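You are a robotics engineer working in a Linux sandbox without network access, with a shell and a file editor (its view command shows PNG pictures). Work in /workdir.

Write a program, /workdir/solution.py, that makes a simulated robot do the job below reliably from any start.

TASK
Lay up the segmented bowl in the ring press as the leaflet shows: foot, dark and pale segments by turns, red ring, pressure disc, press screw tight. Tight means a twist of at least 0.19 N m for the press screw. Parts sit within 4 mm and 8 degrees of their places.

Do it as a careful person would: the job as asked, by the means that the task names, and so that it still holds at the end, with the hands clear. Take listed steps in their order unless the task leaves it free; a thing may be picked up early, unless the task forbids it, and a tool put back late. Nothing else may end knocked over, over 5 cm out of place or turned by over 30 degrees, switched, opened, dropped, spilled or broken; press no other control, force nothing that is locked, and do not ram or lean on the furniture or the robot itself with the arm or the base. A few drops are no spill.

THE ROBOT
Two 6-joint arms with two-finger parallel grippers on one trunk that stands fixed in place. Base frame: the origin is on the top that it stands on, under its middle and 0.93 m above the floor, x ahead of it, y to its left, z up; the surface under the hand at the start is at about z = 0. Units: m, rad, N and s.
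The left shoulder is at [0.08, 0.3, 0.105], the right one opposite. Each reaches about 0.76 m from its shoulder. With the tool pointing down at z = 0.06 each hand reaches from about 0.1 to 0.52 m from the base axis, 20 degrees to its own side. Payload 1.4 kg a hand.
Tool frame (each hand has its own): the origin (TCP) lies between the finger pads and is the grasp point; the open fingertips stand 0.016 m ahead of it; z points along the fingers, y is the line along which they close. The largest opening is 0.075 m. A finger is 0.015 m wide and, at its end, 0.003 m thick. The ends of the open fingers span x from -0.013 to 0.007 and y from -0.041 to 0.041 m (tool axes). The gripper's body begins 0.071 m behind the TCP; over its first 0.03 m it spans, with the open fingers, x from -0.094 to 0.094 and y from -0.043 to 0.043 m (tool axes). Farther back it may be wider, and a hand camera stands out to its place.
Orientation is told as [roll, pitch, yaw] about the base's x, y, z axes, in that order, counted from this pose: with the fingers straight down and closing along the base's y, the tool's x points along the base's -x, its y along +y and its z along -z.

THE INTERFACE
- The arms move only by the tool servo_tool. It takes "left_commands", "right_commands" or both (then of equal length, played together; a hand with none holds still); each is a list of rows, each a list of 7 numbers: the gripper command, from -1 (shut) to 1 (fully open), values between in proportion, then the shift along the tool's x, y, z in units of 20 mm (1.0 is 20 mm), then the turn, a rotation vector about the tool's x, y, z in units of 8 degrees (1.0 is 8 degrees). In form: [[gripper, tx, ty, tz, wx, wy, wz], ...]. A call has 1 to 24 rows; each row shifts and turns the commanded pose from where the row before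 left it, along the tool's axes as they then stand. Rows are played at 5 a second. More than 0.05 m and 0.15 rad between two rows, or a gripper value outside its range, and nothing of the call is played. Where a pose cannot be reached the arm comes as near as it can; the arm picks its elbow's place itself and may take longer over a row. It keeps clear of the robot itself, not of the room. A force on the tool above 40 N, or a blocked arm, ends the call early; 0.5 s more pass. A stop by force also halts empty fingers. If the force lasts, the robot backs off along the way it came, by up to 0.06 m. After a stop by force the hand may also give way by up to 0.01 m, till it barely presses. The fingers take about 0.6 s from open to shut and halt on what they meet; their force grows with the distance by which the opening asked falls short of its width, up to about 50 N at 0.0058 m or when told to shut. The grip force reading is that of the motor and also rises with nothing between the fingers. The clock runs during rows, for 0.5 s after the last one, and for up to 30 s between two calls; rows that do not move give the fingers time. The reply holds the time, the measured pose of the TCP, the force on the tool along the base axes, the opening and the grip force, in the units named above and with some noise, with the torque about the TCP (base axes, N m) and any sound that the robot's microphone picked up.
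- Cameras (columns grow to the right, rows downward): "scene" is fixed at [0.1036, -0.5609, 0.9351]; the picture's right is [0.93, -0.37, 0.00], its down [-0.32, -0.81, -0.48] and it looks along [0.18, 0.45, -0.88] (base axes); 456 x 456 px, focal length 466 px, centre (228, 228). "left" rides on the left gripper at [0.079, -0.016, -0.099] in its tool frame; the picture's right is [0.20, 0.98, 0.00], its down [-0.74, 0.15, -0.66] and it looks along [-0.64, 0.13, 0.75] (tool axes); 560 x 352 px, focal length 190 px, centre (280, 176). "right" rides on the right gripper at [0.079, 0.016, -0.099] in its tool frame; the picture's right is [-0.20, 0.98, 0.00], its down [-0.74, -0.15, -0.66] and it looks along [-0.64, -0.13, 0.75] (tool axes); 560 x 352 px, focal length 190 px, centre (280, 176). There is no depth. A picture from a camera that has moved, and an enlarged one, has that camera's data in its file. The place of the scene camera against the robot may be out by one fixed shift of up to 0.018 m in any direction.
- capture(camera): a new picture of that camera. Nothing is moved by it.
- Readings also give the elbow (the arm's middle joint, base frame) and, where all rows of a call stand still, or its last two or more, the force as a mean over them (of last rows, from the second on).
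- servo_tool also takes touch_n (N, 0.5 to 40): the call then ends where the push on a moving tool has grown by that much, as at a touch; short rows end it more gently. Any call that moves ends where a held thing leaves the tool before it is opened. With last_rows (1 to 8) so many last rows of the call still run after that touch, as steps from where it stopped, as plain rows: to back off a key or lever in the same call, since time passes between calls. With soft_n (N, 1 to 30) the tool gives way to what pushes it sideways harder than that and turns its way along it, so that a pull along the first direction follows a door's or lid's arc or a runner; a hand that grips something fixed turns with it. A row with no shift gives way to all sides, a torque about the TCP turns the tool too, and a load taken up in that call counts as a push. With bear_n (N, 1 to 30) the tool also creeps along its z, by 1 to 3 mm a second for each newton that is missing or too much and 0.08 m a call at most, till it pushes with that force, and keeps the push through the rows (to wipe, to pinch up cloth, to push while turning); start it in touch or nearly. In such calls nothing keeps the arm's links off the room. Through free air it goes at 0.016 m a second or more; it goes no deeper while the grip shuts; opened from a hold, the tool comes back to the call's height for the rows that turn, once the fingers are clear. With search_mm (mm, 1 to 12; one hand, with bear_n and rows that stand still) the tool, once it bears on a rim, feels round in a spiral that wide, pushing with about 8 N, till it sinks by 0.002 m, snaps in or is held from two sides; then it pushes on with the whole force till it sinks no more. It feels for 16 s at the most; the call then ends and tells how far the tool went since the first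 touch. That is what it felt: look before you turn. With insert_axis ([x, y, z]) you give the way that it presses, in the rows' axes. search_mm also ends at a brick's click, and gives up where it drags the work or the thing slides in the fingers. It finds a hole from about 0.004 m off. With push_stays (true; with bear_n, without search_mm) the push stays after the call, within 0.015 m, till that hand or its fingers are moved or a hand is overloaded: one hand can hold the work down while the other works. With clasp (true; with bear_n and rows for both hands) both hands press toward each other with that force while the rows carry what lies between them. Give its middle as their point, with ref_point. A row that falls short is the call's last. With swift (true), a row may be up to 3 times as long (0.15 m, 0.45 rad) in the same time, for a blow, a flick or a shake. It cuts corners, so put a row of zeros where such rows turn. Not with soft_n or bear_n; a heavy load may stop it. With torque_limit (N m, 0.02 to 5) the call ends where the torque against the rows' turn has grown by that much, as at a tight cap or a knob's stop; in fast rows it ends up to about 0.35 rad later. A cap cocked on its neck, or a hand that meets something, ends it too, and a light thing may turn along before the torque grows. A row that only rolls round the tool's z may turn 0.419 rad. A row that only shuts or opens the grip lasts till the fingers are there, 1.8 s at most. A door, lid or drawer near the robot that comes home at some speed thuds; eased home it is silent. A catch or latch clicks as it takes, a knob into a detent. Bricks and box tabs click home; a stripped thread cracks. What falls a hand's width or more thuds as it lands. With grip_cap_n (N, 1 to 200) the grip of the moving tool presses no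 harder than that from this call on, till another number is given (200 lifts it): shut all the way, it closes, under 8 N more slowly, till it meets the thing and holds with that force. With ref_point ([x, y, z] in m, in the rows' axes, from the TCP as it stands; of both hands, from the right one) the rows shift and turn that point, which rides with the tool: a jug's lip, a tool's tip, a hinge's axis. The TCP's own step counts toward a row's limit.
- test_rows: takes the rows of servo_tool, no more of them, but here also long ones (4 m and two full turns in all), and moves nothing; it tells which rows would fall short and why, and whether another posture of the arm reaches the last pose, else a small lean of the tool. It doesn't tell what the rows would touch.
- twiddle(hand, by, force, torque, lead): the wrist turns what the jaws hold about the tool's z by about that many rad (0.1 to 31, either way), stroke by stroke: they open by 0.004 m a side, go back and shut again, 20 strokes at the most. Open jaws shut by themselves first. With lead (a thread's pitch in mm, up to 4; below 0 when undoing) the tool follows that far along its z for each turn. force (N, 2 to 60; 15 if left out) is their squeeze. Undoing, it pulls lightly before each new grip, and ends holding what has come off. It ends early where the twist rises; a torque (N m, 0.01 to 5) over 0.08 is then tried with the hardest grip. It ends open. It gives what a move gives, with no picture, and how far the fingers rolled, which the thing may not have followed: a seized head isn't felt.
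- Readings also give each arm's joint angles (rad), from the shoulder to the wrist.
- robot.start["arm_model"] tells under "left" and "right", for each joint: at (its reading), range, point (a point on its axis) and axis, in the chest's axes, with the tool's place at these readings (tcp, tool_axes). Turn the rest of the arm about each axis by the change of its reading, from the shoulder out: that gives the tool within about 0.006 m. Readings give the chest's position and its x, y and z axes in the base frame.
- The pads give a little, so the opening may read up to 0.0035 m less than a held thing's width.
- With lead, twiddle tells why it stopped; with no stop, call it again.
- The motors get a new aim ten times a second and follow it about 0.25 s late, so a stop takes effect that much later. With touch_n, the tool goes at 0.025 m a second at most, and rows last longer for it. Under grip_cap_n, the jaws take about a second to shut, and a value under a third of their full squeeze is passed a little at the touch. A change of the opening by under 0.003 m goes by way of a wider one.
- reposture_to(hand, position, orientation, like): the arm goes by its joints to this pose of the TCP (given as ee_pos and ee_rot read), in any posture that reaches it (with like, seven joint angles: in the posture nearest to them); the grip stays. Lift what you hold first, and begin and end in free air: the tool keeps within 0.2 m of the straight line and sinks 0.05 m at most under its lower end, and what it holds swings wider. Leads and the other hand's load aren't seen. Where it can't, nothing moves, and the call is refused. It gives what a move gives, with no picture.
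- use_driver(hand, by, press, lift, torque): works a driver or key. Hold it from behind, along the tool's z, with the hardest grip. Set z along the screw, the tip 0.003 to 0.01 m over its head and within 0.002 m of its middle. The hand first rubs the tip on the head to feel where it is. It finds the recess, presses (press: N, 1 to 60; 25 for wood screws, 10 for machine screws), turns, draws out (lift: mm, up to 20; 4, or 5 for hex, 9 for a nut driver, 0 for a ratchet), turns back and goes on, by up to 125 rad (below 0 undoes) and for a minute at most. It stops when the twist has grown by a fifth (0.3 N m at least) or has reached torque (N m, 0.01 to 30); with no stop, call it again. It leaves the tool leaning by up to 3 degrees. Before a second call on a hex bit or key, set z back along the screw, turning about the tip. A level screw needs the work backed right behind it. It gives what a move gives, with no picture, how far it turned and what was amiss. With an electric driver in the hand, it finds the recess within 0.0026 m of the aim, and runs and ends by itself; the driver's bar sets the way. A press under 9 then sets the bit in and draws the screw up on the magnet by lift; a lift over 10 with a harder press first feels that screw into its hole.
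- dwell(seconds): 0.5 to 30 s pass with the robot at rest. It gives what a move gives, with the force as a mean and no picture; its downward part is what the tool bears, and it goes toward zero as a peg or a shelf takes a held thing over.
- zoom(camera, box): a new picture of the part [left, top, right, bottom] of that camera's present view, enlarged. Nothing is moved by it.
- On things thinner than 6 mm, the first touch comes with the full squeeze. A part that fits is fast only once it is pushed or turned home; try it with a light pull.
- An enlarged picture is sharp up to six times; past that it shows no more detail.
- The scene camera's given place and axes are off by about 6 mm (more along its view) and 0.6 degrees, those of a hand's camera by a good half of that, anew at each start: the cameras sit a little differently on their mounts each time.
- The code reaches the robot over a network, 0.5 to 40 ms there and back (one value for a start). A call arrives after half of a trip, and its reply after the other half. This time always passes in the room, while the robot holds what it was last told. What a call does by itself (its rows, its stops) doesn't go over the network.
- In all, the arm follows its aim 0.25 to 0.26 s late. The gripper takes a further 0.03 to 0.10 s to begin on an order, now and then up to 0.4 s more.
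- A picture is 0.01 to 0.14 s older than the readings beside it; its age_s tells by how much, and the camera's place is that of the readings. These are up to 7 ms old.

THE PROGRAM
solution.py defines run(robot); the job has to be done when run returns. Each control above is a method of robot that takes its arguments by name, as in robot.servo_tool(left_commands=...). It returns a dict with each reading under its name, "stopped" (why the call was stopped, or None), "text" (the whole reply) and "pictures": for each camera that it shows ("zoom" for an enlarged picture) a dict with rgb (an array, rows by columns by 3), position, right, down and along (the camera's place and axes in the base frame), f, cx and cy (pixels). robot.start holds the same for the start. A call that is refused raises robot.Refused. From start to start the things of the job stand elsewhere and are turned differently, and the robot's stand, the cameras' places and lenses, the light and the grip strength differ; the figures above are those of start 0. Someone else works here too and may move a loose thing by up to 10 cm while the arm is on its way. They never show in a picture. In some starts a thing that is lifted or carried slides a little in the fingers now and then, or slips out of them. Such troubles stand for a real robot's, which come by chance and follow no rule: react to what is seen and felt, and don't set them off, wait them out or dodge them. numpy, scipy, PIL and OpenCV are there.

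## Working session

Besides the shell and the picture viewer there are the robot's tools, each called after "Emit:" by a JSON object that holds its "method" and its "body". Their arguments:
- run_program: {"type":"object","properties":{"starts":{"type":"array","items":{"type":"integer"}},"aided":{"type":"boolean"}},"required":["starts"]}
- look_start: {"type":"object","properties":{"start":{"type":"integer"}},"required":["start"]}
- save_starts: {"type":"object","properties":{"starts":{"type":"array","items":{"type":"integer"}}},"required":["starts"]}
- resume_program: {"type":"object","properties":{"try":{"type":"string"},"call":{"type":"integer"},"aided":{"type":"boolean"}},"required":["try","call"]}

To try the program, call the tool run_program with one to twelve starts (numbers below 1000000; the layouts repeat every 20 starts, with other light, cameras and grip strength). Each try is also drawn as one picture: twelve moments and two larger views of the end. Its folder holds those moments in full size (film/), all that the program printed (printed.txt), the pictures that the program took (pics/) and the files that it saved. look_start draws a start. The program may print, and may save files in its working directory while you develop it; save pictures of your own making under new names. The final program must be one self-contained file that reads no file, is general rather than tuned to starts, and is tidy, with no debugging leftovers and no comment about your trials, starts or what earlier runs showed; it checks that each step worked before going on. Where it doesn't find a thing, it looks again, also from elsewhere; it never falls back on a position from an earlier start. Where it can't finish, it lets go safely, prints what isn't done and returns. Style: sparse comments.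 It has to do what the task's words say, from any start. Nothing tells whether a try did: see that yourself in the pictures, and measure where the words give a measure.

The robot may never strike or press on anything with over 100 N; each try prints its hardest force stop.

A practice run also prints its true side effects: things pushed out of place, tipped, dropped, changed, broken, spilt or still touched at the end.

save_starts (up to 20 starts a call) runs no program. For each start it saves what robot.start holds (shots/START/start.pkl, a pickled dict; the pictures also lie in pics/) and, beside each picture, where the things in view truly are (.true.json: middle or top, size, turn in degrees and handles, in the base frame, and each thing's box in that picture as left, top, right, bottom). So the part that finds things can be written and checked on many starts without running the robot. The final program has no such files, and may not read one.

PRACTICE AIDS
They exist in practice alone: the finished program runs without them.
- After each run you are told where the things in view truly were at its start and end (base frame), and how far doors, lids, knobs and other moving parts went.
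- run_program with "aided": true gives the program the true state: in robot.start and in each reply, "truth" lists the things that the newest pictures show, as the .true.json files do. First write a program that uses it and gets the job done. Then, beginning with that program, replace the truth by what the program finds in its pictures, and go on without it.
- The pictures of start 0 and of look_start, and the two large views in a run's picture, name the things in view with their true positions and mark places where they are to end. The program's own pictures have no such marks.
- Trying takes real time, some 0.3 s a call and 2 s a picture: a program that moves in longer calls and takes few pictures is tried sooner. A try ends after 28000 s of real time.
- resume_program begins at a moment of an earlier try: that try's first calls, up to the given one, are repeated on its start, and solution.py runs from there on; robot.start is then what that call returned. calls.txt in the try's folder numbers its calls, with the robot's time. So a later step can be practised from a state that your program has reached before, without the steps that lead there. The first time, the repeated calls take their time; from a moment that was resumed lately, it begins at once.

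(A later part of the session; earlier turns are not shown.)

```bash
cd /workdir && cat src/e_scene.py src/f_plan.py
```

```text
# ---------------------------------------------------------------- what is known of the table

WORK_AREA = np.array([(0.09, -0.75), (0.575, 0.65)])
RAYS = ngon(math.cos(math.pi / 24), 24)
FLIP = turn(y=math.pi)


class Part:
    def __init__(self, kind, T):
        self.kind, self.T = kind, T
        self.goal = None
        self.score = 0.0
        self.seen = None
        self.failures = 0
        self.bad_grips = set()

    @property
    def item(self):
        return self.kind.shape, self.T

    @property
    def lift(self):
        return self.kind.lift if tilt_of(self.T) < 45 * DEG else 0.03

    def take(self, fit, view):
        upside_down = self.kind.two_sided and fit.T[2, 2] < -0.3
        self.T, self.score, self.seen = fit.T @ FLIP if upside_down else fit.T, fit.score, view


def apart(A, B):
    return norm(A[:3, 3] - B[:3, 3])


def match_outline(view, kind, centres, lengths, cut, ground):
    """Poses of a kind whose outline fits rays cast from candidate centres in a blob, best first."""
    middle = centres.mean(axis=0)
    places = np.array([view.on_plane(middle, ground + z) for z in kind.heights])
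    corners = np.einsum("hij,kj->hki", kind.rotations, kind.body.corners) + places[:, None]
    support = ((view.project(corners) - middle) @ RAYS.T).max(axis=1)
    reach = (support[:, None] / np.maximum(RAYS @ RAYS.T, 1e-3)).min(axis=2)
    millimetre = 1e-3 * view.f / norm(places[0] - view.camera[:3, 3])
    miss = ((lengths[:, None] - reach[None]) / (1.5 * millimetre + 0.7)).astype(np.float32)
    cost = np.where(miss > 0, np.minimum(miss ** 2, 2.5), np.minimum(miss ** 2, 9) * ~cut[:, None]).mean(axis=2)
    best = cost.argmin(axis=0)
    cost = cost.min(axis=0) + 0.15 * (kind.tilts > 0.1)
    found = []
    for h in np.argsort(cost)[:40]:
        R = kind.rotations[h]
        if cost[h] < 2.0 and all(np.trace(R.T @ T[:3, :3]) < 1 + 2 * math.cos(22 * DEG) for _, T in found):
            found.append((cost[h], pose(view.on_plane(centres[best[h]], ground + kind.heights[h]), R)))
    return found


class Scene:
    def __init__(self):
        self.press = None
        self.parts = []
        xs, ys = (np.arange(low, high, 0.01) for low, high in WORK_AREA.T)
        self.cells = np.stack(np.meshgrid(xs, ys, [MAT_TOP], indexing="ij"), axis=-1)[:, :, 0]
        self.mat = np.zeros(self.cells.shape[:2], bool)

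    def items(self, near=None, but=()):
        found = [part.item for part in self.parts if part not in but]
        if self.press is not None:
            found.append((PRESS, self.press))
        return [(shape, T) for shape, T in found if near is None or apart(T, near) < 0.2]

    def of_kind(self, kind):
        return [part for part in self.parts if part.kind is kind]

    def in_work_area(self, point):
        inside = ((point[:2] > WORK_AREA[0]) & (point[:2] < WORK_AREA[1])).all()
        return inside and (self.press is None or abs(point[1] - self.press[1, 3]) < 0.58)

    def fence_guesses(self, view):
        """Poses of the press that the blue of its fence suggests."""
        points = view.on_plane(np.argwhere(view.mask("fence"))[:, ::-1], PRESS_TOP + 0.004)
        points = points[((points[:, :2] > WORK_AREA[0]) & (points[:, :2] < WORK_AREA[1])).all(axis=1), :2]
        if len(points) < 60:
            return []
        points = points[::max(1, len(points) // 400)]
        centres = (points[::4, None] + 0.067 * RAYS).reshape(-1, 2)
        off = abs(np.linalg.norm(centres[:, None] - points, axis=2) - 0.067)
        centre = centres[np.exp(-(off / 0.007) ** 2).sum(axis=1).argmax()]
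        return [pose((*centre, PRESS_TOP), rot(UP * yaw * DEG)) for yaw in (0, 11, -11, 22)]

    def sight_press(self, arm, view):
        """Finds the press in the picture, and from it the camera's true pose."""
        others = [part.item for part in self.parts]
        fits = []
        if len(arm.sightings) >= 3:
            fits.append(Fit(view, PRESS, self.press, spread(2, 1), others))
        if not fits or fits[0].cover < 0.6:
            for guess in self.fence_guesses(view):
                rough = Fit(view, PRESS, guess, spread(5, 3), others, reaches=(18, 9, 4))
                fits.append(Fit(view, PRESS, rough.T, spread(8, 5), others, reaches=(7, 4, 3)))
        least = 100 if len(arm.sightings) < 6 else 50
        fit = max(fits, key=lambda fit: fit.score * (fit.count > least), default=None)
        note("press", view.number, fit and (fit.score, fit.cover, fit.count))  # dev
        if fit is None or fit.count <= least or fit.cover < 0.5:
            return False
        if self.press is None:
            self.press = pose((*fit.T[:2, 3], PRESS_TOP), rot(UP * wrap(yaw_of(fit.T), 45 * DEG)))
        twist = yaw_of(inv(self.press) @ fit.T)
        back = turn(z=wrap(twist, 45 * DEG) - twist)
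        found, axes = fit.T @ back, np.kron(np.eye(2), back[:3, :3])
        if len(arm.sightings) >= 6 and (apart(found, self.press) > 0.008 or abs(wrap(twist, 45 * DEG)) > 3 * DEG):
            if fit.cover < 0.7 or fit.count < 150:
                return False
            self.move_press(pose((*found[:2, 3], PRESS_TOP), rot(UP * yaw_of(found))))
        note("press off", millis(inv(self.press) @ found))  # dev
        before = view.camera
        arm.calibrate(self.press, inv(before) @ found, axes.T @ fit.covariance @ axes)
        view.camera = arm.tool @ arm.mount
        view.hand = [(shape, arm.tool) for shape, _ in view.hand]
        if arm.held:
            arm.held.T = view.camera @ inv(before) @ arm.held.T
        return True

    def sight_disc(self, arm, view):
        """Takes the camera's true pose from the laid disc, which hides the press from above."""
        disc = next(part for part in self.of_kind(DISC) if part.goal)
        fit = Fit(view, DISC.shape, disc.T, spread(2.5, 0.4), [screw.item for screw in self.of_kind(SCREW)])
        note("disc", view.number, fit.score, fit.cover, fit.count, millis(inv(disc.T) @ fit.T))  # dev
        if fit.count < 30 or fit.cover < 0.55:
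            return False
        if arm.held and not np.allclose(arm.local, np.eye(4)) and norm((fit.T - disc.T)[:2, 3]) > 0.0025:
            note("DISC MOVED")  # dev
            disc.T = pose((*fit.T[:2, 3], disc.T[2, 3]), disc.T[:3, :3])
        change = disc.T @ inv(fit.T)
        arm.local, view.camera = change @ arm.local, change @ view.camera
        view.hand = [(shape, arm.tool) for shape, _ in view.hand]
        if arm.held:
            arm.held.T = change @ arm.held.T
        return True

    def move_press(self, T):
        note("PRESS MOVED", millis(inv(self.press) @ T))  # dev
        for part in self.parts:
            if part.goal is not None:
                part.T = T @ inv(self.press) @ part.T
        self.press = T

    def showing(self, view, part):
        """The share of a part that the picture should show."""
        corners = part.kind.body.corners
        points = apply(part.T, 0.75 * corners + 0.25 * corners.mean(axis=0))
        local = apply(inv(view.camera), points)
        clear = view.inside(view.pixels(local), 6) & (local[:, 2] > 0.03)
        if clear.any():
            top = apply(part.T, corners)[:, 2].max()
            eye = view.camera[:3, 3]
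            rise = np.clip((top - points[:, 2]) / np.maximum(eye[2] - points[:, 2], 0.01), 0, 0.5)
            clear &= ~hidden_by(view, points + rise[:, None] * (eye - points), self.items(part.T, [part]))
        return clear.mean()

    def is_gone(self, view, part):
        """Whether the part's place shows little of its colour that other parts do not account for."""
        own = view.outline([(part.kind.body, part.T)]) & ~view.outline(view.hand)
        others = view.outline([other.item for other in self.parts if other.seen is view or other.goal], 2)
        return (view.mask(part.kind.shape.material) & own & ~others).sum() < 0.3 * own.sum()

    def observe(self, view, held=None):
        """Updates the loose parts that the picture shows, drops those that are gone and adds new ones."""
        doubtful = {}
        for part in [part for part in self.parts if part is not held and part.goal is None]:
            if view.f / apart(part.T, view.camera) < 450 or self.showing(view, part) < 0.7:
                continue
            fit = Fit(view, part.kind.shape, part.T, spread(3, 3), self.items(part.T, [part]))
            if self.convincing(view, part.kind, fit):
                part.take(fit, view)
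            if part.seen is not view or fit.score < 0.62:
                doubtful[part] = fit.score if part.seen is view else 0.0
        for material in ("red", "walnut", "foot", "hub", "maple"):
            self.detect(view, material, doubtful)
        self.find_screw_in_block(view)
        self.detect(view, "black", doubtful)
        for part in doubtful:
            if part in self.parts and part.seen is not view and self.is_gone(view, part):
                note("gone", view.number, part.kind.name, millis(part.T))  # dev
                self.parts.remove(part)
        self.map_mat(view)
        record(view, self)  # dev

    def convincing(self, view, kind, fit):
        if fit.score < (0.48 if kind in (DISC, SCREW) else 0.42) or fit.cover < 0.62 or not self.in_work_area(fit.T[:3, 3]):
            return False
        hand = view.outline(view.hand)
        inner = view.outline([(kind.body, fit.T)], -1) & ~hand
        if kind is DISC:
            plate = view.rgb[view.outline([(kind.shape, fit.T)], -1) & ~hand & ~inner]
            if not len(plate) or np.median(view.likeness(plate, "pale")) < 0.3:
                return False
        low = apply(fit.T, kind.shape.corners)[:, 2].min()
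        high = 0.105 if self.press is not None and apart(fit.T, self.press) < 0.16 else 0.045
        return inner.any() and view.mask(kind.shape.material)[inner].mean() > 0.6 and -0.02 < low < high

    @staticmethod
    def in_full_view(view, kind, fit):
        """Whether enough of a new find shows to tell it from scraps of other things."""
        points = apply(fit.T, kind.shape.corners)
        clear = view.inside(view.project(points)) & ~hidden_by(view, points, ())
        return clear.mean() >= (0.7 if kind in (DISC, SCREW) else 0.5)

    def find_screw_in_block(self, view):
        for block in self.of_kind(BLOCK):
            if block.seen is view and not any(apart(screw.T, block.T) < 0.1 for screw in self.of_kind(SCREW)):
                guesses = [block.T @ shift(z=0.077) @ turn(z=yaw * DEG) for yaw in (0, 20, 40)]
                fit = max((Fit(view, SCREW.shape, T, spread(3, (3, 3, 10)), self.items(T)) for T in guesses),
                          key=lambda fit: fit.score)
                if self.convincing(view, SCREW, fit) and self.in_full_view(view, SCREW, fit):
                    self.admit(view, SCREW, fit, {})

    def detect(self, view, material, doubtful):
        known = [part.item for part in self.parts if part not in doubtful]
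        if material != "hub":
            known += [part.item for part in doubtful if part.kind is DISC]
        covered = view.outline(view.hand + known, 2)
        contours, _ = cv2.findContours((view.mask(material) & ~covered).astype(np.uint8), cv2.RETR_EXTERNAL,
                                       cv2.CHAIN_APPROX_NONE)
        blobs = cv2.drawContours(np.zeros(covered.shape, np.uint8), contours, -1, 1, -1) * ~covered
        depth = cv2.distanceTransform(np.pad(blobs, 1), cv2.DIST_L2, 5)[1:-1, 1:-1]
        rows, columns = np.nonzero(depth > 3)
        size = np.zeros(len(rows))
        for height in (0.11, 0.03) if material == "black" else (0.03,):
            ground = view.on_plane(np.c_[columns, rows], height)
            within = ((ground[:, :2] > WORK_AREA[0]) & (ground[:, :2] < WORK_AREA[1])).all(axis=1)
            size[within] = (depth[rows, columns] * np.linalg.norm(ground - view.camera[:3, 3], axis=1) / view.f)[within]
        left = size > 0.007 + 0.002 * (material != "black")
        for _ in range(16):
            if not left.any():
                break
            peak = np.argmax(size * left)
            seed, radius = np.array([columns[peak], rows[peak]]), depth[rows[peak], columns[peak]]
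            left &= np.hypot(columns - seed[0], rows - seed[1]) > 1.2 * radius
            found = self.identify(view, material, np.where(covered, 2, blobs), seed, radius, doubtful)
            if found:
                kind, fit = found
                taken = view.outline([(kind.shape, fit.T)], 2)
                covered |= taken
                left &= ~taken[rows, columns]
                self.admit(view, kind, fit, doubtful)

    def identify(self, view, material, blobs, seed, radius, doubtful):
        """The kind and pose that best explain the blob round a seed pixel."""
        grid = np.linspace(-0.6, 0.6, 7) * radius
        centres = seed + box(grid, grid)
        steps = np.linspace(0, 4 * radius, 64)
        spots = np.round(centres[:, None, None] + RAYS[None, :, None] * steps[:, None]).astype(int) + 1
        state = np.pad(blobs, 1, constant_values=2)[np.clip(spots[..., 1], 0, view.size[1] + 1),
                                                    np.clip(spots[..., 0], 0, view.size[0] + 1)]
        state[..., -1] = 0
        ends = (state != 1).argmax(axis=2)
        cut = np.take_along_axis(state, ends[..., None], 2)[..., 0] == 2
        if cut.mean() > 0.45:
            return None
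        grounds = [0.0]
        if self.press is not None and norm(view.on_plane(seed, 0.07)[:2] - self.press[:2, 3]) < 0.11:
            grounds += [PRESS_TOP - MAT_TOP + layer * COURSE for layer in range(3)]
        best, best_score = None, 0.0
        for kind in KINDS:
            if kind.shape.material != material:
                continue
            guesses = [guess for ground in grounds for guess in
                       match_outline(view, kind, centres, steps[ends] - steps[1] / 2, cut, ground)]
            for cost, T in sorted(guesses, key=lambda guess: guess[0])[:14 if kind is SCREW else 6]:
                fit = Fit(view, kind.shape, T, spread(4, 3 if kind in (DISC, BLOCK) else 6),
                          self.items(T, list(doubtful)))
                score = fit.score - 0.04 * (8 * DEG < tilt_of(fit.T) < 70 * DEG)
                if score > best_score and self.convincing(view, kind, fit) and self.in_full_view(view, kind, fit):
                    best, best_score = (kind, fit), score
                if best_score > 0.78:
                    return best
        return best

    def admit(self, view, kind, fit, doubtful):
        """Takes a find in, unless a better one of the same spot stands against it."""
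        rivals = [part for part in self.parts if part.goal is None and (
            apart(part.T, fit.T) < 0.022 or clearance(kind.body, fit.T, [(part.kind.body, part.T)]) < -0.008)]
        if any(doubtful.get(part, 1.0 if part.seen is view else part.score - 0.05) > fit.score for part in rivals):
            return
        part = next((part for part in rivals if part.kind is kind), None) or Part(kind, fit.T)
        note("found", view.number, kind.name, millis(fit.T), fit.score, len(rivals))  # dev
        if kind.count == 1:
            rivals += [other for other in self.of_kind(kind) if other.goal is None and other.score < fit.score - 0.1]
        self.parts = [other for other in self.parts if other not in rivals] + [part]
        doubtful.pop(part, None)
        part.take(fit, view)

    def map_mat(self, view):
        local = apply(inv(view.camera), self.cells)
        pixels = view.pixels(local)
        seen = view.inside(pixels) & (local[..., 2] > 0.05)
        self.mat |= seen & (view.likeness(view.sample(pixels), "mat") > 0.5)
# ---------------------------------------------------------------- planning

def clearance(shape, T, items):
    """Least distance of a shape from the (shape, pose) pairs, up to FAR."""
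    least = FAR
    for other, U in items:
        between = inv(U) @ T
        corners = apply(between, shape.corners)
        if (corners.min(0) < other.corners.max(0) + least).all() and (corners.max(0) > other.corners.min(0) - least).all():
            least = min(least, other.distance(apply(between, shape.skin)),
                        shape.distance(apply(inv(between), other.skin)))
    return least


def lowest(shape, T):
    return apply(T, shape.corners)[:, 2].min()


class Move:
    """Who takes which part how, and where it goes (None: to its goal)."""

    def __init__(self, cost, arm, part, grip, stop=None):
        self.cost, self.arm, self.part, self.grip, self.stop = cost, arm, part, grip, stop

    def possible(self):
        return self.arm.clears_body(self.part.T @ self.grip.way_in)

    def to(self, stop, cost):
        return Move(cost, self.arm, self.part, self.grip, stop)


def first_possible(moves, count):
    return list(itertools.islice((move for move in moves if move.possible), count))


class Planner:
    def __init__(self, scene, arms):
        self.scene, self.arms = scene, arms

    def obstacles(self, but=()):
        fixed = [] if self.scene.press is None else [(shape, self.scene.press) for shape in KEEP_OUT]
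        return self.scene.items(but=but) + fixed

    def reach_cost(self, arm, tool, rise=0.03):
        """How awkward a tool pose is for an arm that also has to rise from it; None if out of reach."""
        if tool[2, 2] > -0.42 or arm.sign * tool[1, 3] < -0.16:
            return None
        margin = min(arm.margin(tool), arm.margin(shift(z=max(rise / 2, rise - 0.015)) @ tool))
        if margin < 2.5 * DEG or arm.margin(shift(z=rise) @ tool) < -4 * DEG:
            return None
        reach = norm(tool[:2, 3] - arm.chain.base[:2])
        return (6 * DEG / margin) ** 1.5 + (reach / 0.5) ** 6 + (0.1 / reach) ** 4

    def room_cost(self, tool, T, part, gap):
        """How tight it is for the hand at a part that rests at T; None if too tight."""
        hand = hand_bulk(round(gap * 1000))
        others = self.obstacles([part])
        room = min(lowest(hand, tool) - lowest(part.kind.shape, T), clearance(hand, tool, others))
        if room > 0.0005:
            room = min(room, clearance(hand, shift(z=0.02) @ tool, others))
        return None if room < 0.0005 else 0.004 / (room + 0.001)

    def opening(self, part, T, grip):
        """The widest useful opening for taking a part at T, and what it costs; None if the hand has no room."""
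        for extra, penalty in ((0.013, 0), (0.009, 0.5), (0.006, 1.5)):
            gap = min(OPEN, grip.width + extra)
            cost = self.room_cost(T @ grip.way_in, T, part, gap)
            if cost is not None and (cost < 1.2 or extra < 0.01):
                return gap, cost + penalty
        return None

    def pick_cost(self, arm, part, grip):
        cost = self.reach_cost(arm, part.T @ grip.way_in, part.lift)
        found = None if cost is None else self.opening(part, part.T, grip)
        return found and cost + found[1] + grip.cost

    def picks(self, parts, spare=False):
        """The ways to take up one of the parts, cheapest first."""
        moves = []
        for part, arm in itertools.product(parts, self.arms):
            for grip in part.kind.grips + part.kind.spares * spare:
                cost = self.pick_cost(arm, part, grip)
                if cost:
                    moves.append(Move(cost + 2 * part.failures + 8 * ((arm, grip) in part.bad_grips), arm, part, grip))
        return sorted(moves, key=lambda move: move.cost)

    def best_goal(self, arm, part, goals, G, width):
        """The cheapest of the goal poses for a part held by G, with its cost; None if there is none."""
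        costs = [(self.reach_cost(arm, T @ G, part.kind.rise), i) for i, T in enumerate(goals)]
        for cost, i in sorted(pair for pair in costs if pair[0] is not None)[:4]:
            if self.room_cost(goals[i] @ G, goals[i], part, width + 0.005) is not None:
                return goals[i], cost
        return None

    def spots(self, part, near):
        """Free, flat places on the mat where a part can be set down, nearest first."""
        radius = np.linalg.norm(part.kind.shape.corners - part.kind.shape.corners.mean(axis=0), axis=1).max()
        radius = min(radius, 0.068)
        cells = int(radius / 0.01) + 1
        flat = cv2.blur(self.scene.mat.astype(np.float32), (2 * cells + 1,) * 2, borderType=cv2.BORDER_CONSTANT)
        closed = cv2.morphologyEx(self.scene.mat.astype(np.uint8), cv2.MORPH_CLOSE, np.ones((7, 7)))
        level = cv2.erode(closed, np.ones((2 * cells + 1,) * 2), borderValue=0) * (flat > 0.4)
        spots = self.scene.cells[::2, ::2][level[::2, ::2] > 0]
        spots = spots[np.argsort(np.linalg.norm(spots[:, :2] - near[:2], axis=1))]
        others, pillar = self.obstacles([part]), Shape().solid(slab(ngon(radius, 8), 0, 0.04))
        return list(itertools.islice((spot for spot in spots if clearance(pillar, pose(spot), others) > 0.006), 60))

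    @staticmethod
    def stops(kind, spots, rests):
        """The poses of a part that rests on one of the spots, turned like one of `rests` but for its heading."""
        poses = []
        for rest, yaw in itertools.product(rests, range(0, 360, 30)):
            R = rot(UP * yaw * DEG) @ rest
            corners = kind.shape.corners @ R.T
            foot = np.r_[(corners.min(axis=0) + corners.max(axis=0))[:2] / 2, corners[:, 2].min()]
            poses.append(pose(-foot, R))
        return [pose(spot) @ T for spot in spots for T in poses]

    def plan(self, parts, goals):
        """The next move that brings one of the parts to one of the goals, or nearer to it."""
        finishes = {}
        for arm, grip in itertools.product(self.arms, parts[0].kind.grips):
            found = grip.final and self.best_goal(arm, parts[0], goals, grip.G, grip.width)
            if found:
                finishes[arm, grip] = found[1] + grip.cost
        direct = [move.to(None, move.cost + finishes[move.arm, move.grip])
                  for move in self.picks(parts) if (move.arm, move.grip) in finishes]
        best = next((move for move in sorted(direct, key=lambda move: move.cost) if move.possible), None)
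        if best is None or best.cost > 6:
            picks = self.picks(parts, spare=True)
            indirect = self.by_way_of_stop(picks, finishes, np.array([0.29, 0.6 * goals[0][1, 3]]))
            if indirect and (best is None or indirect.cost + 2.5 < best.cost):
                best = indirect
            if best is None:
                best = self.aside(picks)
        return best

    def by_way_of_stop(self, picks, finishes, near):
        """A move to a place on the mat from which another grip reaches the goal."""
        picks = first_possible((move for move in picks if not move.grip.rests), 24)
        if not picks:
            return None
        kind = picks[0].part.kind
        finishes = sorted(finishes.items(), key=lambda item: item[1])[:90]
        onward = []
        for T in self.stops(kind, self.spots(picks[0].part, near)[::8 if kind is SCREW else 2], kind.rests):
            costs = [(self.reach_cost(arm, T @ grip.G), cost, i) for i, ((arm, grip), cost) in enumerate(finishes)]
            costs = [(reach + cost, i) for reach, cost, i in costs if reach is not None]
            onward += [(cost, T, finishes[i][0]) for cost, i in sorted(costs)[:2]]
        onward.sort(key=lambda option: option[0])
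        options = []
        for (cost, T, finish), move in itertools.product(onward[:400], picks):
            reach = self.reach_cost(move.arm, T @ move.grip.G)
            if reach is not None:
                options.append((cost + move.cost + reach, T, move, finish))
        options.sort(key=lambda option: option[0])
        best = None
        for cost, T, move, (arm, grip) in options[:200]:
            if best and cost + 0.6 > best.cost:
                break
            leave = self.room_cost(T @ move.grip.G, T, move.part, move.grip.width + 0.01)
            take = leave and self.opening(move.part, T, grip)
            if take and (best is None or cost + leave + take[1] < best.cost):
                if move.arm.clears_body(T @ move.grip.G) and arm.clears_body(T @ grip.G):
                    best = move.to(T, cost + leave + take[1])
        return best

    def aside(self, picks):
        """A move that takes a part to some other free place on the mat."""
        for move in first_possible(picks, 12):
            here = move.part.T[:3, 3]
            spots = self.spots(move.part, (here + move.arm.chain.base + (0.5, 0, 0)) / 2.5)
            T = self.any_stop(move.arm, move.part, move.grip, move.grip.G, [s for s in spots if norm(s - here) > 0.06])
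            if T is not None:
                return move.to(T, move.cost)
        return None

    def any_stop(self, arm, part, grip, G, spots):
        """A pose on one of the spots in which the arm can leave a part that it holds by G."""
        stops = self.stops(part.kind, spots, grip.rests or part.kind.rests)
        costs = [(self.reach_cost(arm, T @ G), i) for i, T in enumerate(stops)]
        for _, i in sorted((cost + 2 * i / len(stops), i) for cost, i in costs if cost is not None)[:150]:
            tool = stops[i] @ G
            if self.room_cost(tool, stops[i], part, grip.width + 0.01) is not None and arm.clears_body(tool):
                return stops[i]
        return None

    def route(self, arm, goal):
        """Joint positions by way of which the arm gets to `goal` high enough over everything."""
        others = self.obstacles([arm.held]) + [(shape, np.eye(4)) for shape in STANDS]
        others += [(hand_bulk(75), other.tool) for other in self.arms if other is not arm]
        moving = [(hand_bulk(round(max(arm.gap, arm.opening) * 1000)), np.eye(4))]
        if arm.held:
            moving.append((arm.held.kind.shape, arm.hold))

        def room(q):
            tool = arm.forward(q)
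            return min(min(clearance(shape, tool @ T, others), lowest(shape, tool @ T) - 2 * MAT_TOP) for shape, T in moving)

        def raised(q, height):
            for _ in range(20):
                if arm.forward(q)[2, 3] < height:
                    q = q - 2 * DEG * np.eye(6)[1 if q[1] > 0 else 2]
            return q

        ends = np.array([room(arm.q), room(goal)])
        best = None
        for height in (0, 0.09, 0.11, 0.14, 0.17, 0.21, 0.25, 0.3):
            corners = [arm.q, raised(arm.q, height), raised(goal, height), goal]
            path = np.vstack([np.linspace(a, b, 1 + math.ceil(abs(b - a).max() / (6 * DEG) + apart(
                arm.forward(a), arm.forward(b)) / 0.03), endpoint=False) for a, b in zip(corners, corners[1:])])
            worst = FAR
            for q in path:
                gone = np.array([abs(q - end).max() for end in (arm.q, goal)])
                worst = min(worst, room(q) - min(0.018, *(ends - 0.002 + 0.02 * gone)))
                if best and worst < best[0]:
                    break
            if best is None or worst > best[0] + 0.002:
                best = worst, corners[1:]
            if worst >= 0:
                break
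        note("route" if best[0] > -0.004 else "TIGHT route", height, best[0], ends)  # dev
        return best[1]
```

```bash
cd /workdir && sed -n 1,340p src/g_job.py
```

```text
# ---------------------------------------------------------------- the job

WAY_IN = {WALNUT: 0.0055, MAPLE: 0.0055, RED: 0.008}
HUB_TOP = 2 * COURSE + PLATE + HUB
HUB_ZONE = slab(ngon(0.03, 8), HUB_TOP - HUB, HUB_TOP)
SHAFT = SCREW_TIP - SCREW_NECK
# The twist that the screw is drawn up to: well over the 0.19 N m asked for, as the reading includes friction.
TIGHT = 0.5


class Place:
    """Where a part belongs, in the press's frame."""

    def __init__(self, name, kind, layer, T):
        self.name, self.kind, self.layer, self.T = name, kind, layer, T
        self.part = None
        self.redone = 0


def ring_place(kind, layer, angle, apothem):
    T = turn(z=(angle - 90) * DEG) @ shift(0, apothem, (layer - 0.5) * COURSE)
    return Place(f"{kind.name} segment at {angle} degrees", kind, layer, T)


def lay_up():
    order = (4, 5, 6, 7, 0, 1, 2, 3)
    return [Place("foot", FOOT, 0, shift(z=FOOT_THICK / 2)),
            *(ring_place(MAPLE if i % 2 else WALNUT, 1, 45 * i, 0.0455) for i in order),
            *(ring_place(RED, 2, 45 * i + 22.5, 0.058) for i in order),
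            Place("pressure disc", DISC, 3, shift(z=HUB_TOP - HUB / 2)),
            Place("press screw", SCREW, 4, shift(z=HUB_TOP + SCREW_NECK))]


class Job:
    def __init__(self, robot):
        self.robot = robot
        self.arms = [Arm(robot, "left"), Arm(robot, "right")]
        self.scene = Scene()
        self.planner = Planner(self.scene, self.arms)
        self.places = lay_up()
        self.outlooks = [(arm, q) for arm in self.arms for q in self.high_postures(arm)]
        self.tight = False

    # ------------------------------------------------------------ getting about

    @staticmethod
    def posture(arm, swing, reach, height, roll):
        way = rot(UP * swing)
        T = pose((*(arm.chain.base + way[:, 0] * reach)[:2], height), way @ rot(UP * roll) @ TOOL_DOWN)
        T, lean = arm.eased(T, 5 * DEG)
        return arm.inverse(T) if lean < 35 * DEG else None

    def high_postures(self, arm):
        grid = itertools.product(range(-80, 51, 16), (0.2, 0.28, 0.36), (-105, -55, 0, 55, 105))
        postures = [self.posture(arm, arm.sign * swing * DEG, reach, 0.18, roll * DEG) for swing, reach, roll in grid]
        return [q for q in postures if q is not None and lowest(hand_bulk(75), arm.forward(q)) > 0.15]

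    def park(self, arm):
        fixed = self.planner.obstacles(self.scene.parts)
        for swing in (18, 0, -12):
            q = self.posture(arm, arm.sign * swing * DEG, 0.2, 0.19, 0)
            if clearance(hand_bulk(75), arm.forward(q), fixed) > 0.015:
                break
        if abs(arm.q - q).max() > 12 * DEG:
            arm.swing(self.planner.route(arm, q))

    def travel(self, arm, q):
        for other in self.arms:
            if other is not arm:
                self.park(other)
        arm.local = np.eye(4)
        arm.swing(self.planner.route(arm, q))

    def travel_over(self, arm, T, height):
        arm.local = np.eye(4)
        over, lean = arm.eased(shift(z=height) @ T)
        if lean > 1:
            raise Trouble("out of reach")
        self.travel(arm, arm.inverse(over))

    def rise(self, arm, height, step=0.01):
        arm.line(arm.eased(shift(z=height) @ arm.tool, 0.5 * DEG)[0], step)

    # ------------------------------------------------------------ looking

    def in_sight(self, arm, q, points):
        """How well the camera would see each of the points from a posture, from 0 to 1."""
        tool = arm.forward(q)
        camera = tool @ arm.mount
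        local = apply(inv(camera), points)
        far = np.linalg.norm(local, axis=1)
        seen = (abs(local[:, 0]) < 1.25 * local[:, 2]) & (abs(local[:, 1]) < 0.75 * local[:, 2])
        seen &= camera[2, 3] - points[:, 2] > 0.5 * far
        seen[seen] = ~hand_shape(75).hides(arm.mount[:3, 3], apply(inv(tool), points[seen]), 0.008)
        return seen * np.clip((0.55 - far) / 0.25, 0, 1)

    def usable_outlooks(self):
        fixed = self.planner.obstacles(self.scene.parts)
        return [(arm, q) for arm, q in self.outlooks if clearance(hand_bulk(75), arm.forward(q), fixed) > 0.015]

    def explore(self, points, wish, tries):
        """Goes from outlook to outlook, each time to where most of the wished-for points show."""
        outlooks = self.usable_outlooks()
        sight = np.array([self.in_sight(arm, q, points) for arm, q in outlooks])
        for _ in range(tries):
            effort = np.array([1 + 0.25 * abs(q - arm.q).max() for arm, q in outlooks])
            best = np.argmax(sight @ wish / effort)
            wish = wish * (1 - 0.9 * sight[best])
            sight[best] = 0
            arm, q = outlooks[best]
            self.travel(arm, q)
            yield arm

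    def find_press(self):
        points = box((0.3, 0.4), np.arange(-0.3, 0.31, 0.05), (PRESS_TOP,))
        for arm in self.explore(points, np.exp(-(points[:, 1] / 0.2) ** 2), 12):
            view = arm.look()
            arm.find_fingers(view)
            if self.scene.sight_press(arm, view):
                return
        raise Trouble("the press is not to be found")

    def calibrate(self, arm):
        """Looks at the press from postures that differ as much as they can."""
        rim = apply(self.scene.press, slab(ngon(0.07, 8), 0, 0.01))
        postures = [q for other, q in self.usable_outlooks() if other is arm]
        sight = np.array([self.in_sight(arm, q, rim).mean() for q in postures])
        for _ in range(9):
            if len(arm.sightings) >= 5 and len(arm.mounts) >= 3:
                return
            new = [min((norm((q - old) * (2, 2, 2, 2, 2, 0.6)) for old, *_ in arm.sightings), default=1) for q in postures]
            best = np.argmax(sight * np.minimum(new, 1.5))
            sight[best] = 0
            self.travel(arm, postures[best])
            arm.find_fingers(arm.look())
            self.scene.sight_press(arm, arm.look(apply(self.scene.press, PRESS.corners), 2.5))
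        if len(arm.sightings) < 3:
            raise Trouble(f"the {arm.side} hand cannot make out the press")

    def settle_frame(self):
        """Puts the press where the two arms, taken together, saw it."""
        named = np.array([arm.chain.base for arm in self.arms])
        found = np.array([apply(arm.stand, arm.chain.base) for arm in self.arms])
        named_across, found_across = named[0] - named[1], found[0] - found[1]
        change = turn(z=math.atan2(named_across[1], named_across[0]) - math.atan2(found_across[1], found_across[0]))
        change[:2, 3] = (named.mean(axis=0) - apply(change, found.mean(axis=0)))[:2]
        self.scene.press = change @ self.scene.press
        for arm in self.arms:
            arm.sightings = [(q, self.scene.press, seen, weight) for q, _, seen, weight in arm.sightings]
            for _ in range(3):
                arm.set_error(arm.error + arm.error_step())

    def missing(self):
        return [kind for kind in KINDS if len(self.scene.of_kind(kind)) < kind.count]

    def survey(self, done, near=None):
        """Looks the table over until `done()`; later rounds look closer."""
        cells = self.scene.cells[::3, ::3].reshape(-1, 3)
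        cells = cells[(abs(cells[:, 1] - self.scene.press[1, 3]) < 0.52) & (cells[:, 0] > 0.12) & (cells[:, 0] < 0.57)]
        wish = np.ones(len(cells)) if near is None else 0.03 + np.exp(-np.linalg.norm(cells - near, axis=1) / 0.08)
        for count, arm in enumerate(self.explore(cells, wish, 22)):
            self.scene.observe(arm.look())
            for x, y in itertools.product((-0.6, 0.6), (-0.4, 0.4)) if count >= 8 else ():
                self.scene.observe(arm.look(apply(arm.tool @ arm.mount, box((x - 0.8, x + 0.8), (y - 0.5, y + 0.5), (1,)))))
            if done():
                return

    def look_at_hold(self, arm, landmark=False):
        """Measures how the held part sits in the fingers. Returns whether the press, if asked for, was sighted."""
        part = arm.held
        zone, sight = (HUB_ZONE, self.scene.sight_disc) if part.kind is SCREW else (PRESS.corners, self.scene.sight_press)
        points = apply(arm.tool @ arm.hold, part.kind.shape.corners)
        view = arm.look(np.vstack([points, apply(self.scene.press, zone)]) if landmark else points)
        part.T = arm.tool @ arm.hold
        view.hand = [(hand_shape(round(arm.width * 1000)), arm.tool)]
        others = self.scene.items(part.T, [part])
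        axes = arm.hold[:3, :3].T
        fit = Fit(view, part.kind.shape, part.T, spread((2, 1, 2), (1.5, 3, 1.5), axes), others, reaches=(9, 4, 3))
        if fit.score < 0.55:
            for pitch in (0, -15, 15, -30, 30):
                guess = arm.tool @ shift(z=0.008) @ turn(y=pitch * DEG) @ shift(z=-0.008) @ arm.hold
                other = Fit(view, part.kind.shape, guess, spread((5, 1, 5), (2, 8, 2), axes), others, reaches=(24, 9, 4, 3))
                fit = other if other.score > fit.score + 0.03 else fit
        note("hold", view.number, fit.score, fit.cover, millis(inv(part.T) @ fit.T), "gap", arm.gap)  # dev
        if apart(part.T, fit.T) > 0.002 or norm(rotvec(inv(part.T) @ fit.T)) > 4 * DEG: note("SLID", view.number, fit.score, millis(inv(part.T) @ fit.T))  # dev
        if fit.cover > 0.5:
            part.T, part.seen, part.score = fit.T, view, fit.score
            arm.hold = inv(arm.tool) @ part.T
        sighted = not landmark or sight(arm, view)
        record(view, self.scene)  # dev
        if fit.cover <= 0.5:
            raise Trouble("the held part cannot be made out")
        return sighted

    # ------------------------------------------------------------ taking and setting down

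    def approach(self, move):
        """Brings the open hand over the part, following the part if it has been moved."""
        arm, part, grip = move.arm, move.part, move.grip
        for _ in range(4):
            if not self.planner.pick_cost(arm, part, grip) or not arm.clears_body(part.T @ grip.way_in):
                raise Trouble("the part lies otherwise than thought")
            arm.opening, before = self.planner.opening(part, part.T, grip)[0], part.T
            self.travel_over(arm, part.T @ grip.way_in, 0.045)
            view = arm.look()
            self.scene.observe(view)
            if part not in self.scene.parts or part.seen is not view:
                raise Trouble("the part is not where it was")
            if apart(before, part.T) < 0.012 and norm(rotvec(inv(before) @ part.T)) < 12 * DEG:
                return

    def pick(self, move):
        arm, part, grip = move.arm, move.part, move.grip
        part.failures += 1
        part.bad_grips.add((arm, grip))
        self.approach(move)
        up = part.T[:3, 2] if tilt_of(part.T) < 50 * DEG else UP
        for height in (0.02, 0):
            found = self.planner.opening(part, part.T, grip)
            if not found:
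                raise Trouble("no room for the fingers")
            arm.opening = found[0]
            if not height:
                arm.settle(pose(up * 0.02) @ part.T @ grip.way_in, (0.003, 0.0015, 0.005), 3)
            target = arm.eased(pose(up * height) @ part.T @ grip.way_in, 0.5 * DEG)[0]
            if arm.line(target, 0.01 if height else 0.006) or apart(arm.tool, target) > 0.007:
                note("blocked", millis(inv(target) @ arm.tool), arm.force)  # dev
                raise Trouble("the hand met something")
            view = arm.look(apply(part.T, part.kind.shape.corners * 1.3))
            fit = Fit(view, part.kind.shape, part.T, spread(2, 2), self.scene.items(part.T, [part]), reaches=(14, 5, 3))
            note("near", view.number, fit.score, fit.cover, millis(inv(part.T) @ fit.T))  # dev
            if fit.cover < 0.55:
                raise Trouble("the part is not where it was")
            part.T = fit.T
            record(view, self.scene)  # dev
        arm.settle(part.T @ grip.way_in, (0.002, 0.0012, 0.0015), 3)
        note("grasp off", millis(inv(part.T @ grip.way_in) @ arm.tool))  # dev
        arm.grip(0)
        if not grip.width - 0.008 < arm.gap < grip.width + 0.003:
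            note("gap", arm.gap, grip.width)  # dev
            arm.grip(found[0])
            raise Trouble("the grip is not as wide as the part")
        arm.held, arm.hold, arm.width, arm.way, arm.origin = part, inv(grip.G), arm.gap + 0.001, grip, part.T
        part.bad_grips.clear()
        self.rise(arm, part.lift, 0.008)
        self.check_grip(arm)
        self.look_at_hold(arm)
        note("in hand", millis(grip.G @ arm.hold))  # dev

    @staticmethod
    def check_grip(arm):
        if arm.has_lost_hold:
            raise Trouble("the part has slipped out")

    def carry(self, arm, T, step=0.008, **options):
        """Moves the held part in a straight line to T."""
        stopped = arm.line(arm.eased(T @ inv(arm.hold), 0.5 * DEG)[0], step, **options)
        self.check_grip(arm)
        arm.held.T = arm.tool @ arm.hold
        return stopped

    def release(self, arm, opening):
        arm.let_go(opening)
        if abs(arm.tool[2, 1]) > 0.5:
            arm.line(arm.eased(arm.tool @ shift(z=-0.03), 0.5 * DEG)[0], 0.005)
        self.rise(arm, 0.03, 0.006)

    def set_down(self, arm, T):
        """Sets the held part down on the mat."""
        part = arm.held
        self.travel_over(arm, T @ inv(arm.hold), 0.04)
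        self.check_grip(arm)
        with contextlib.suppress(Trouble):
            self.look_at_hold(arm)
        self.scene.observe(arm.look(), part)
        if T is not arm.origin and clearance(part.kind.shape, T, self.scene.items(T, [part])) < 0.002:
            raise Trouble("the place is not free")
        self.carry(arm, shift(z=0.005) @ T)
        self.carry(arm, shift(z=-0.002) @ T, 0.003, learn=0)
        note("set down", millis(inv(T) @ part.T))  # dev
        self.release(arm, arm.width + 0.01)
        self.scene.observe(arm.look())
        part.failures = max(0, part.failures - 1)

    # ------------------------------------------------------------ laying up

    def goals(self, place):
        T = self.scene.press @ place.T
        return [T @ turn(z=angle) for angle in np.arange(0, 2 * math.pi - 1e-6, place.kind.period)]

    def steer(self, arm, target, within, rounds=2, **options):
        """Brings the held part to a pose, by sight, to within the given distances along its own axes."""
        for _ in range(rounds):
            self.look_at_hold(arm, True)
            note("steer", millis(inv(target) @ arm.held.T))  # dev
            for tries in range(5):
                miss = twist_of(inv(target) @ arm.held.T)
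                if (abs(miss[:3]) < within).all() and norm(miss[3:]) < 1.5 * DEG:
                    break
                self.carry(arm, target, 0.004, **options)
            note("   tries", tries, millis(inv(target) @ arm.held.T))  # dev
            if tries == 0:
                return

    def over_place(self, arm, place, offset):
        """Takes the held part over its place. Returns the pose in which it is to be laid."""
        found = self.planner.best_goal(arm, arm.held, self.goals(place), inv(arm.hold), arm.width)
        if not found:
            raise Trouble("the part cannot be laid as it is held")
        self.travel_over(arm, found[0] @ pose(offset) @ inv(arm.hold), 0.015)
        self.check_grip(arm)
        if not self.look_at_hold(arm, True):
            self.rise(arm, 0.03)
            if not self.look_at_hold(arm, True):
                raise Trouble("the press cannot be made out")
        return min(self.goals(place), key=lambda T: norm(rotvec(inv(T) @ found[0])))

    def lower_foot(self, arm, goal, attempt):
        """Tilted, the near side of the foot's bore dips beside the bush and is then pushed up to it."""
        away = unit(np.r_[goal[:2, 3] - arm.chain.base[:2], 0])

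        def at(out, up, tilt):
            return pose(goal[:3, 3] + away * out + UP * up, rot(np.cross(away, UP) * tilt * DEG) @ goal[:3, :3])

        self.carry(arm, at(-0.0027, 0.008, 6))
        self.steer(arm, at(-0.0027, 0.008, 6), (0.0007, 0.0007, 0.0015))
        for stage in ((-0.0027, 0.0025, 6), (0.004, 0.0015, 6), (0.001, -0.002, 0)):
            self.carry(arm, at(*stage), 0.002, learn=0)
            note("   nest", millis(inv(at(0, 0, 0)) @ arm.held.T), away @ (arm.held.T - goal)[:3, 3] * 1000)  # dev

    def lower_segment(self, arm, goal, attempt):
        """A segment comes in from outside, above the fence or pin, so that it wedges in between its neighbours."""
        out = WAY_IN[arm.held.kind]
        if not attempt:
            self.carry(arm, goal @ shift(0, out, 0.030))
            self.steer(arm, goal @ shift(0, out, 0.030), (0.001, 0.0015, 0.003), 1)
        self.carry(arm, goal @ shift(0, out, 0.0095), 0.005)
        self.steer(arm, goal @ shift(0, out, 0.0095), (0.001, 0.002, 0.0015), 1)
        inward = -0.001 * attempt
        self.carry(arm, goal @ shift(0, inward, 0.0095), 0.003, learn=0)
```

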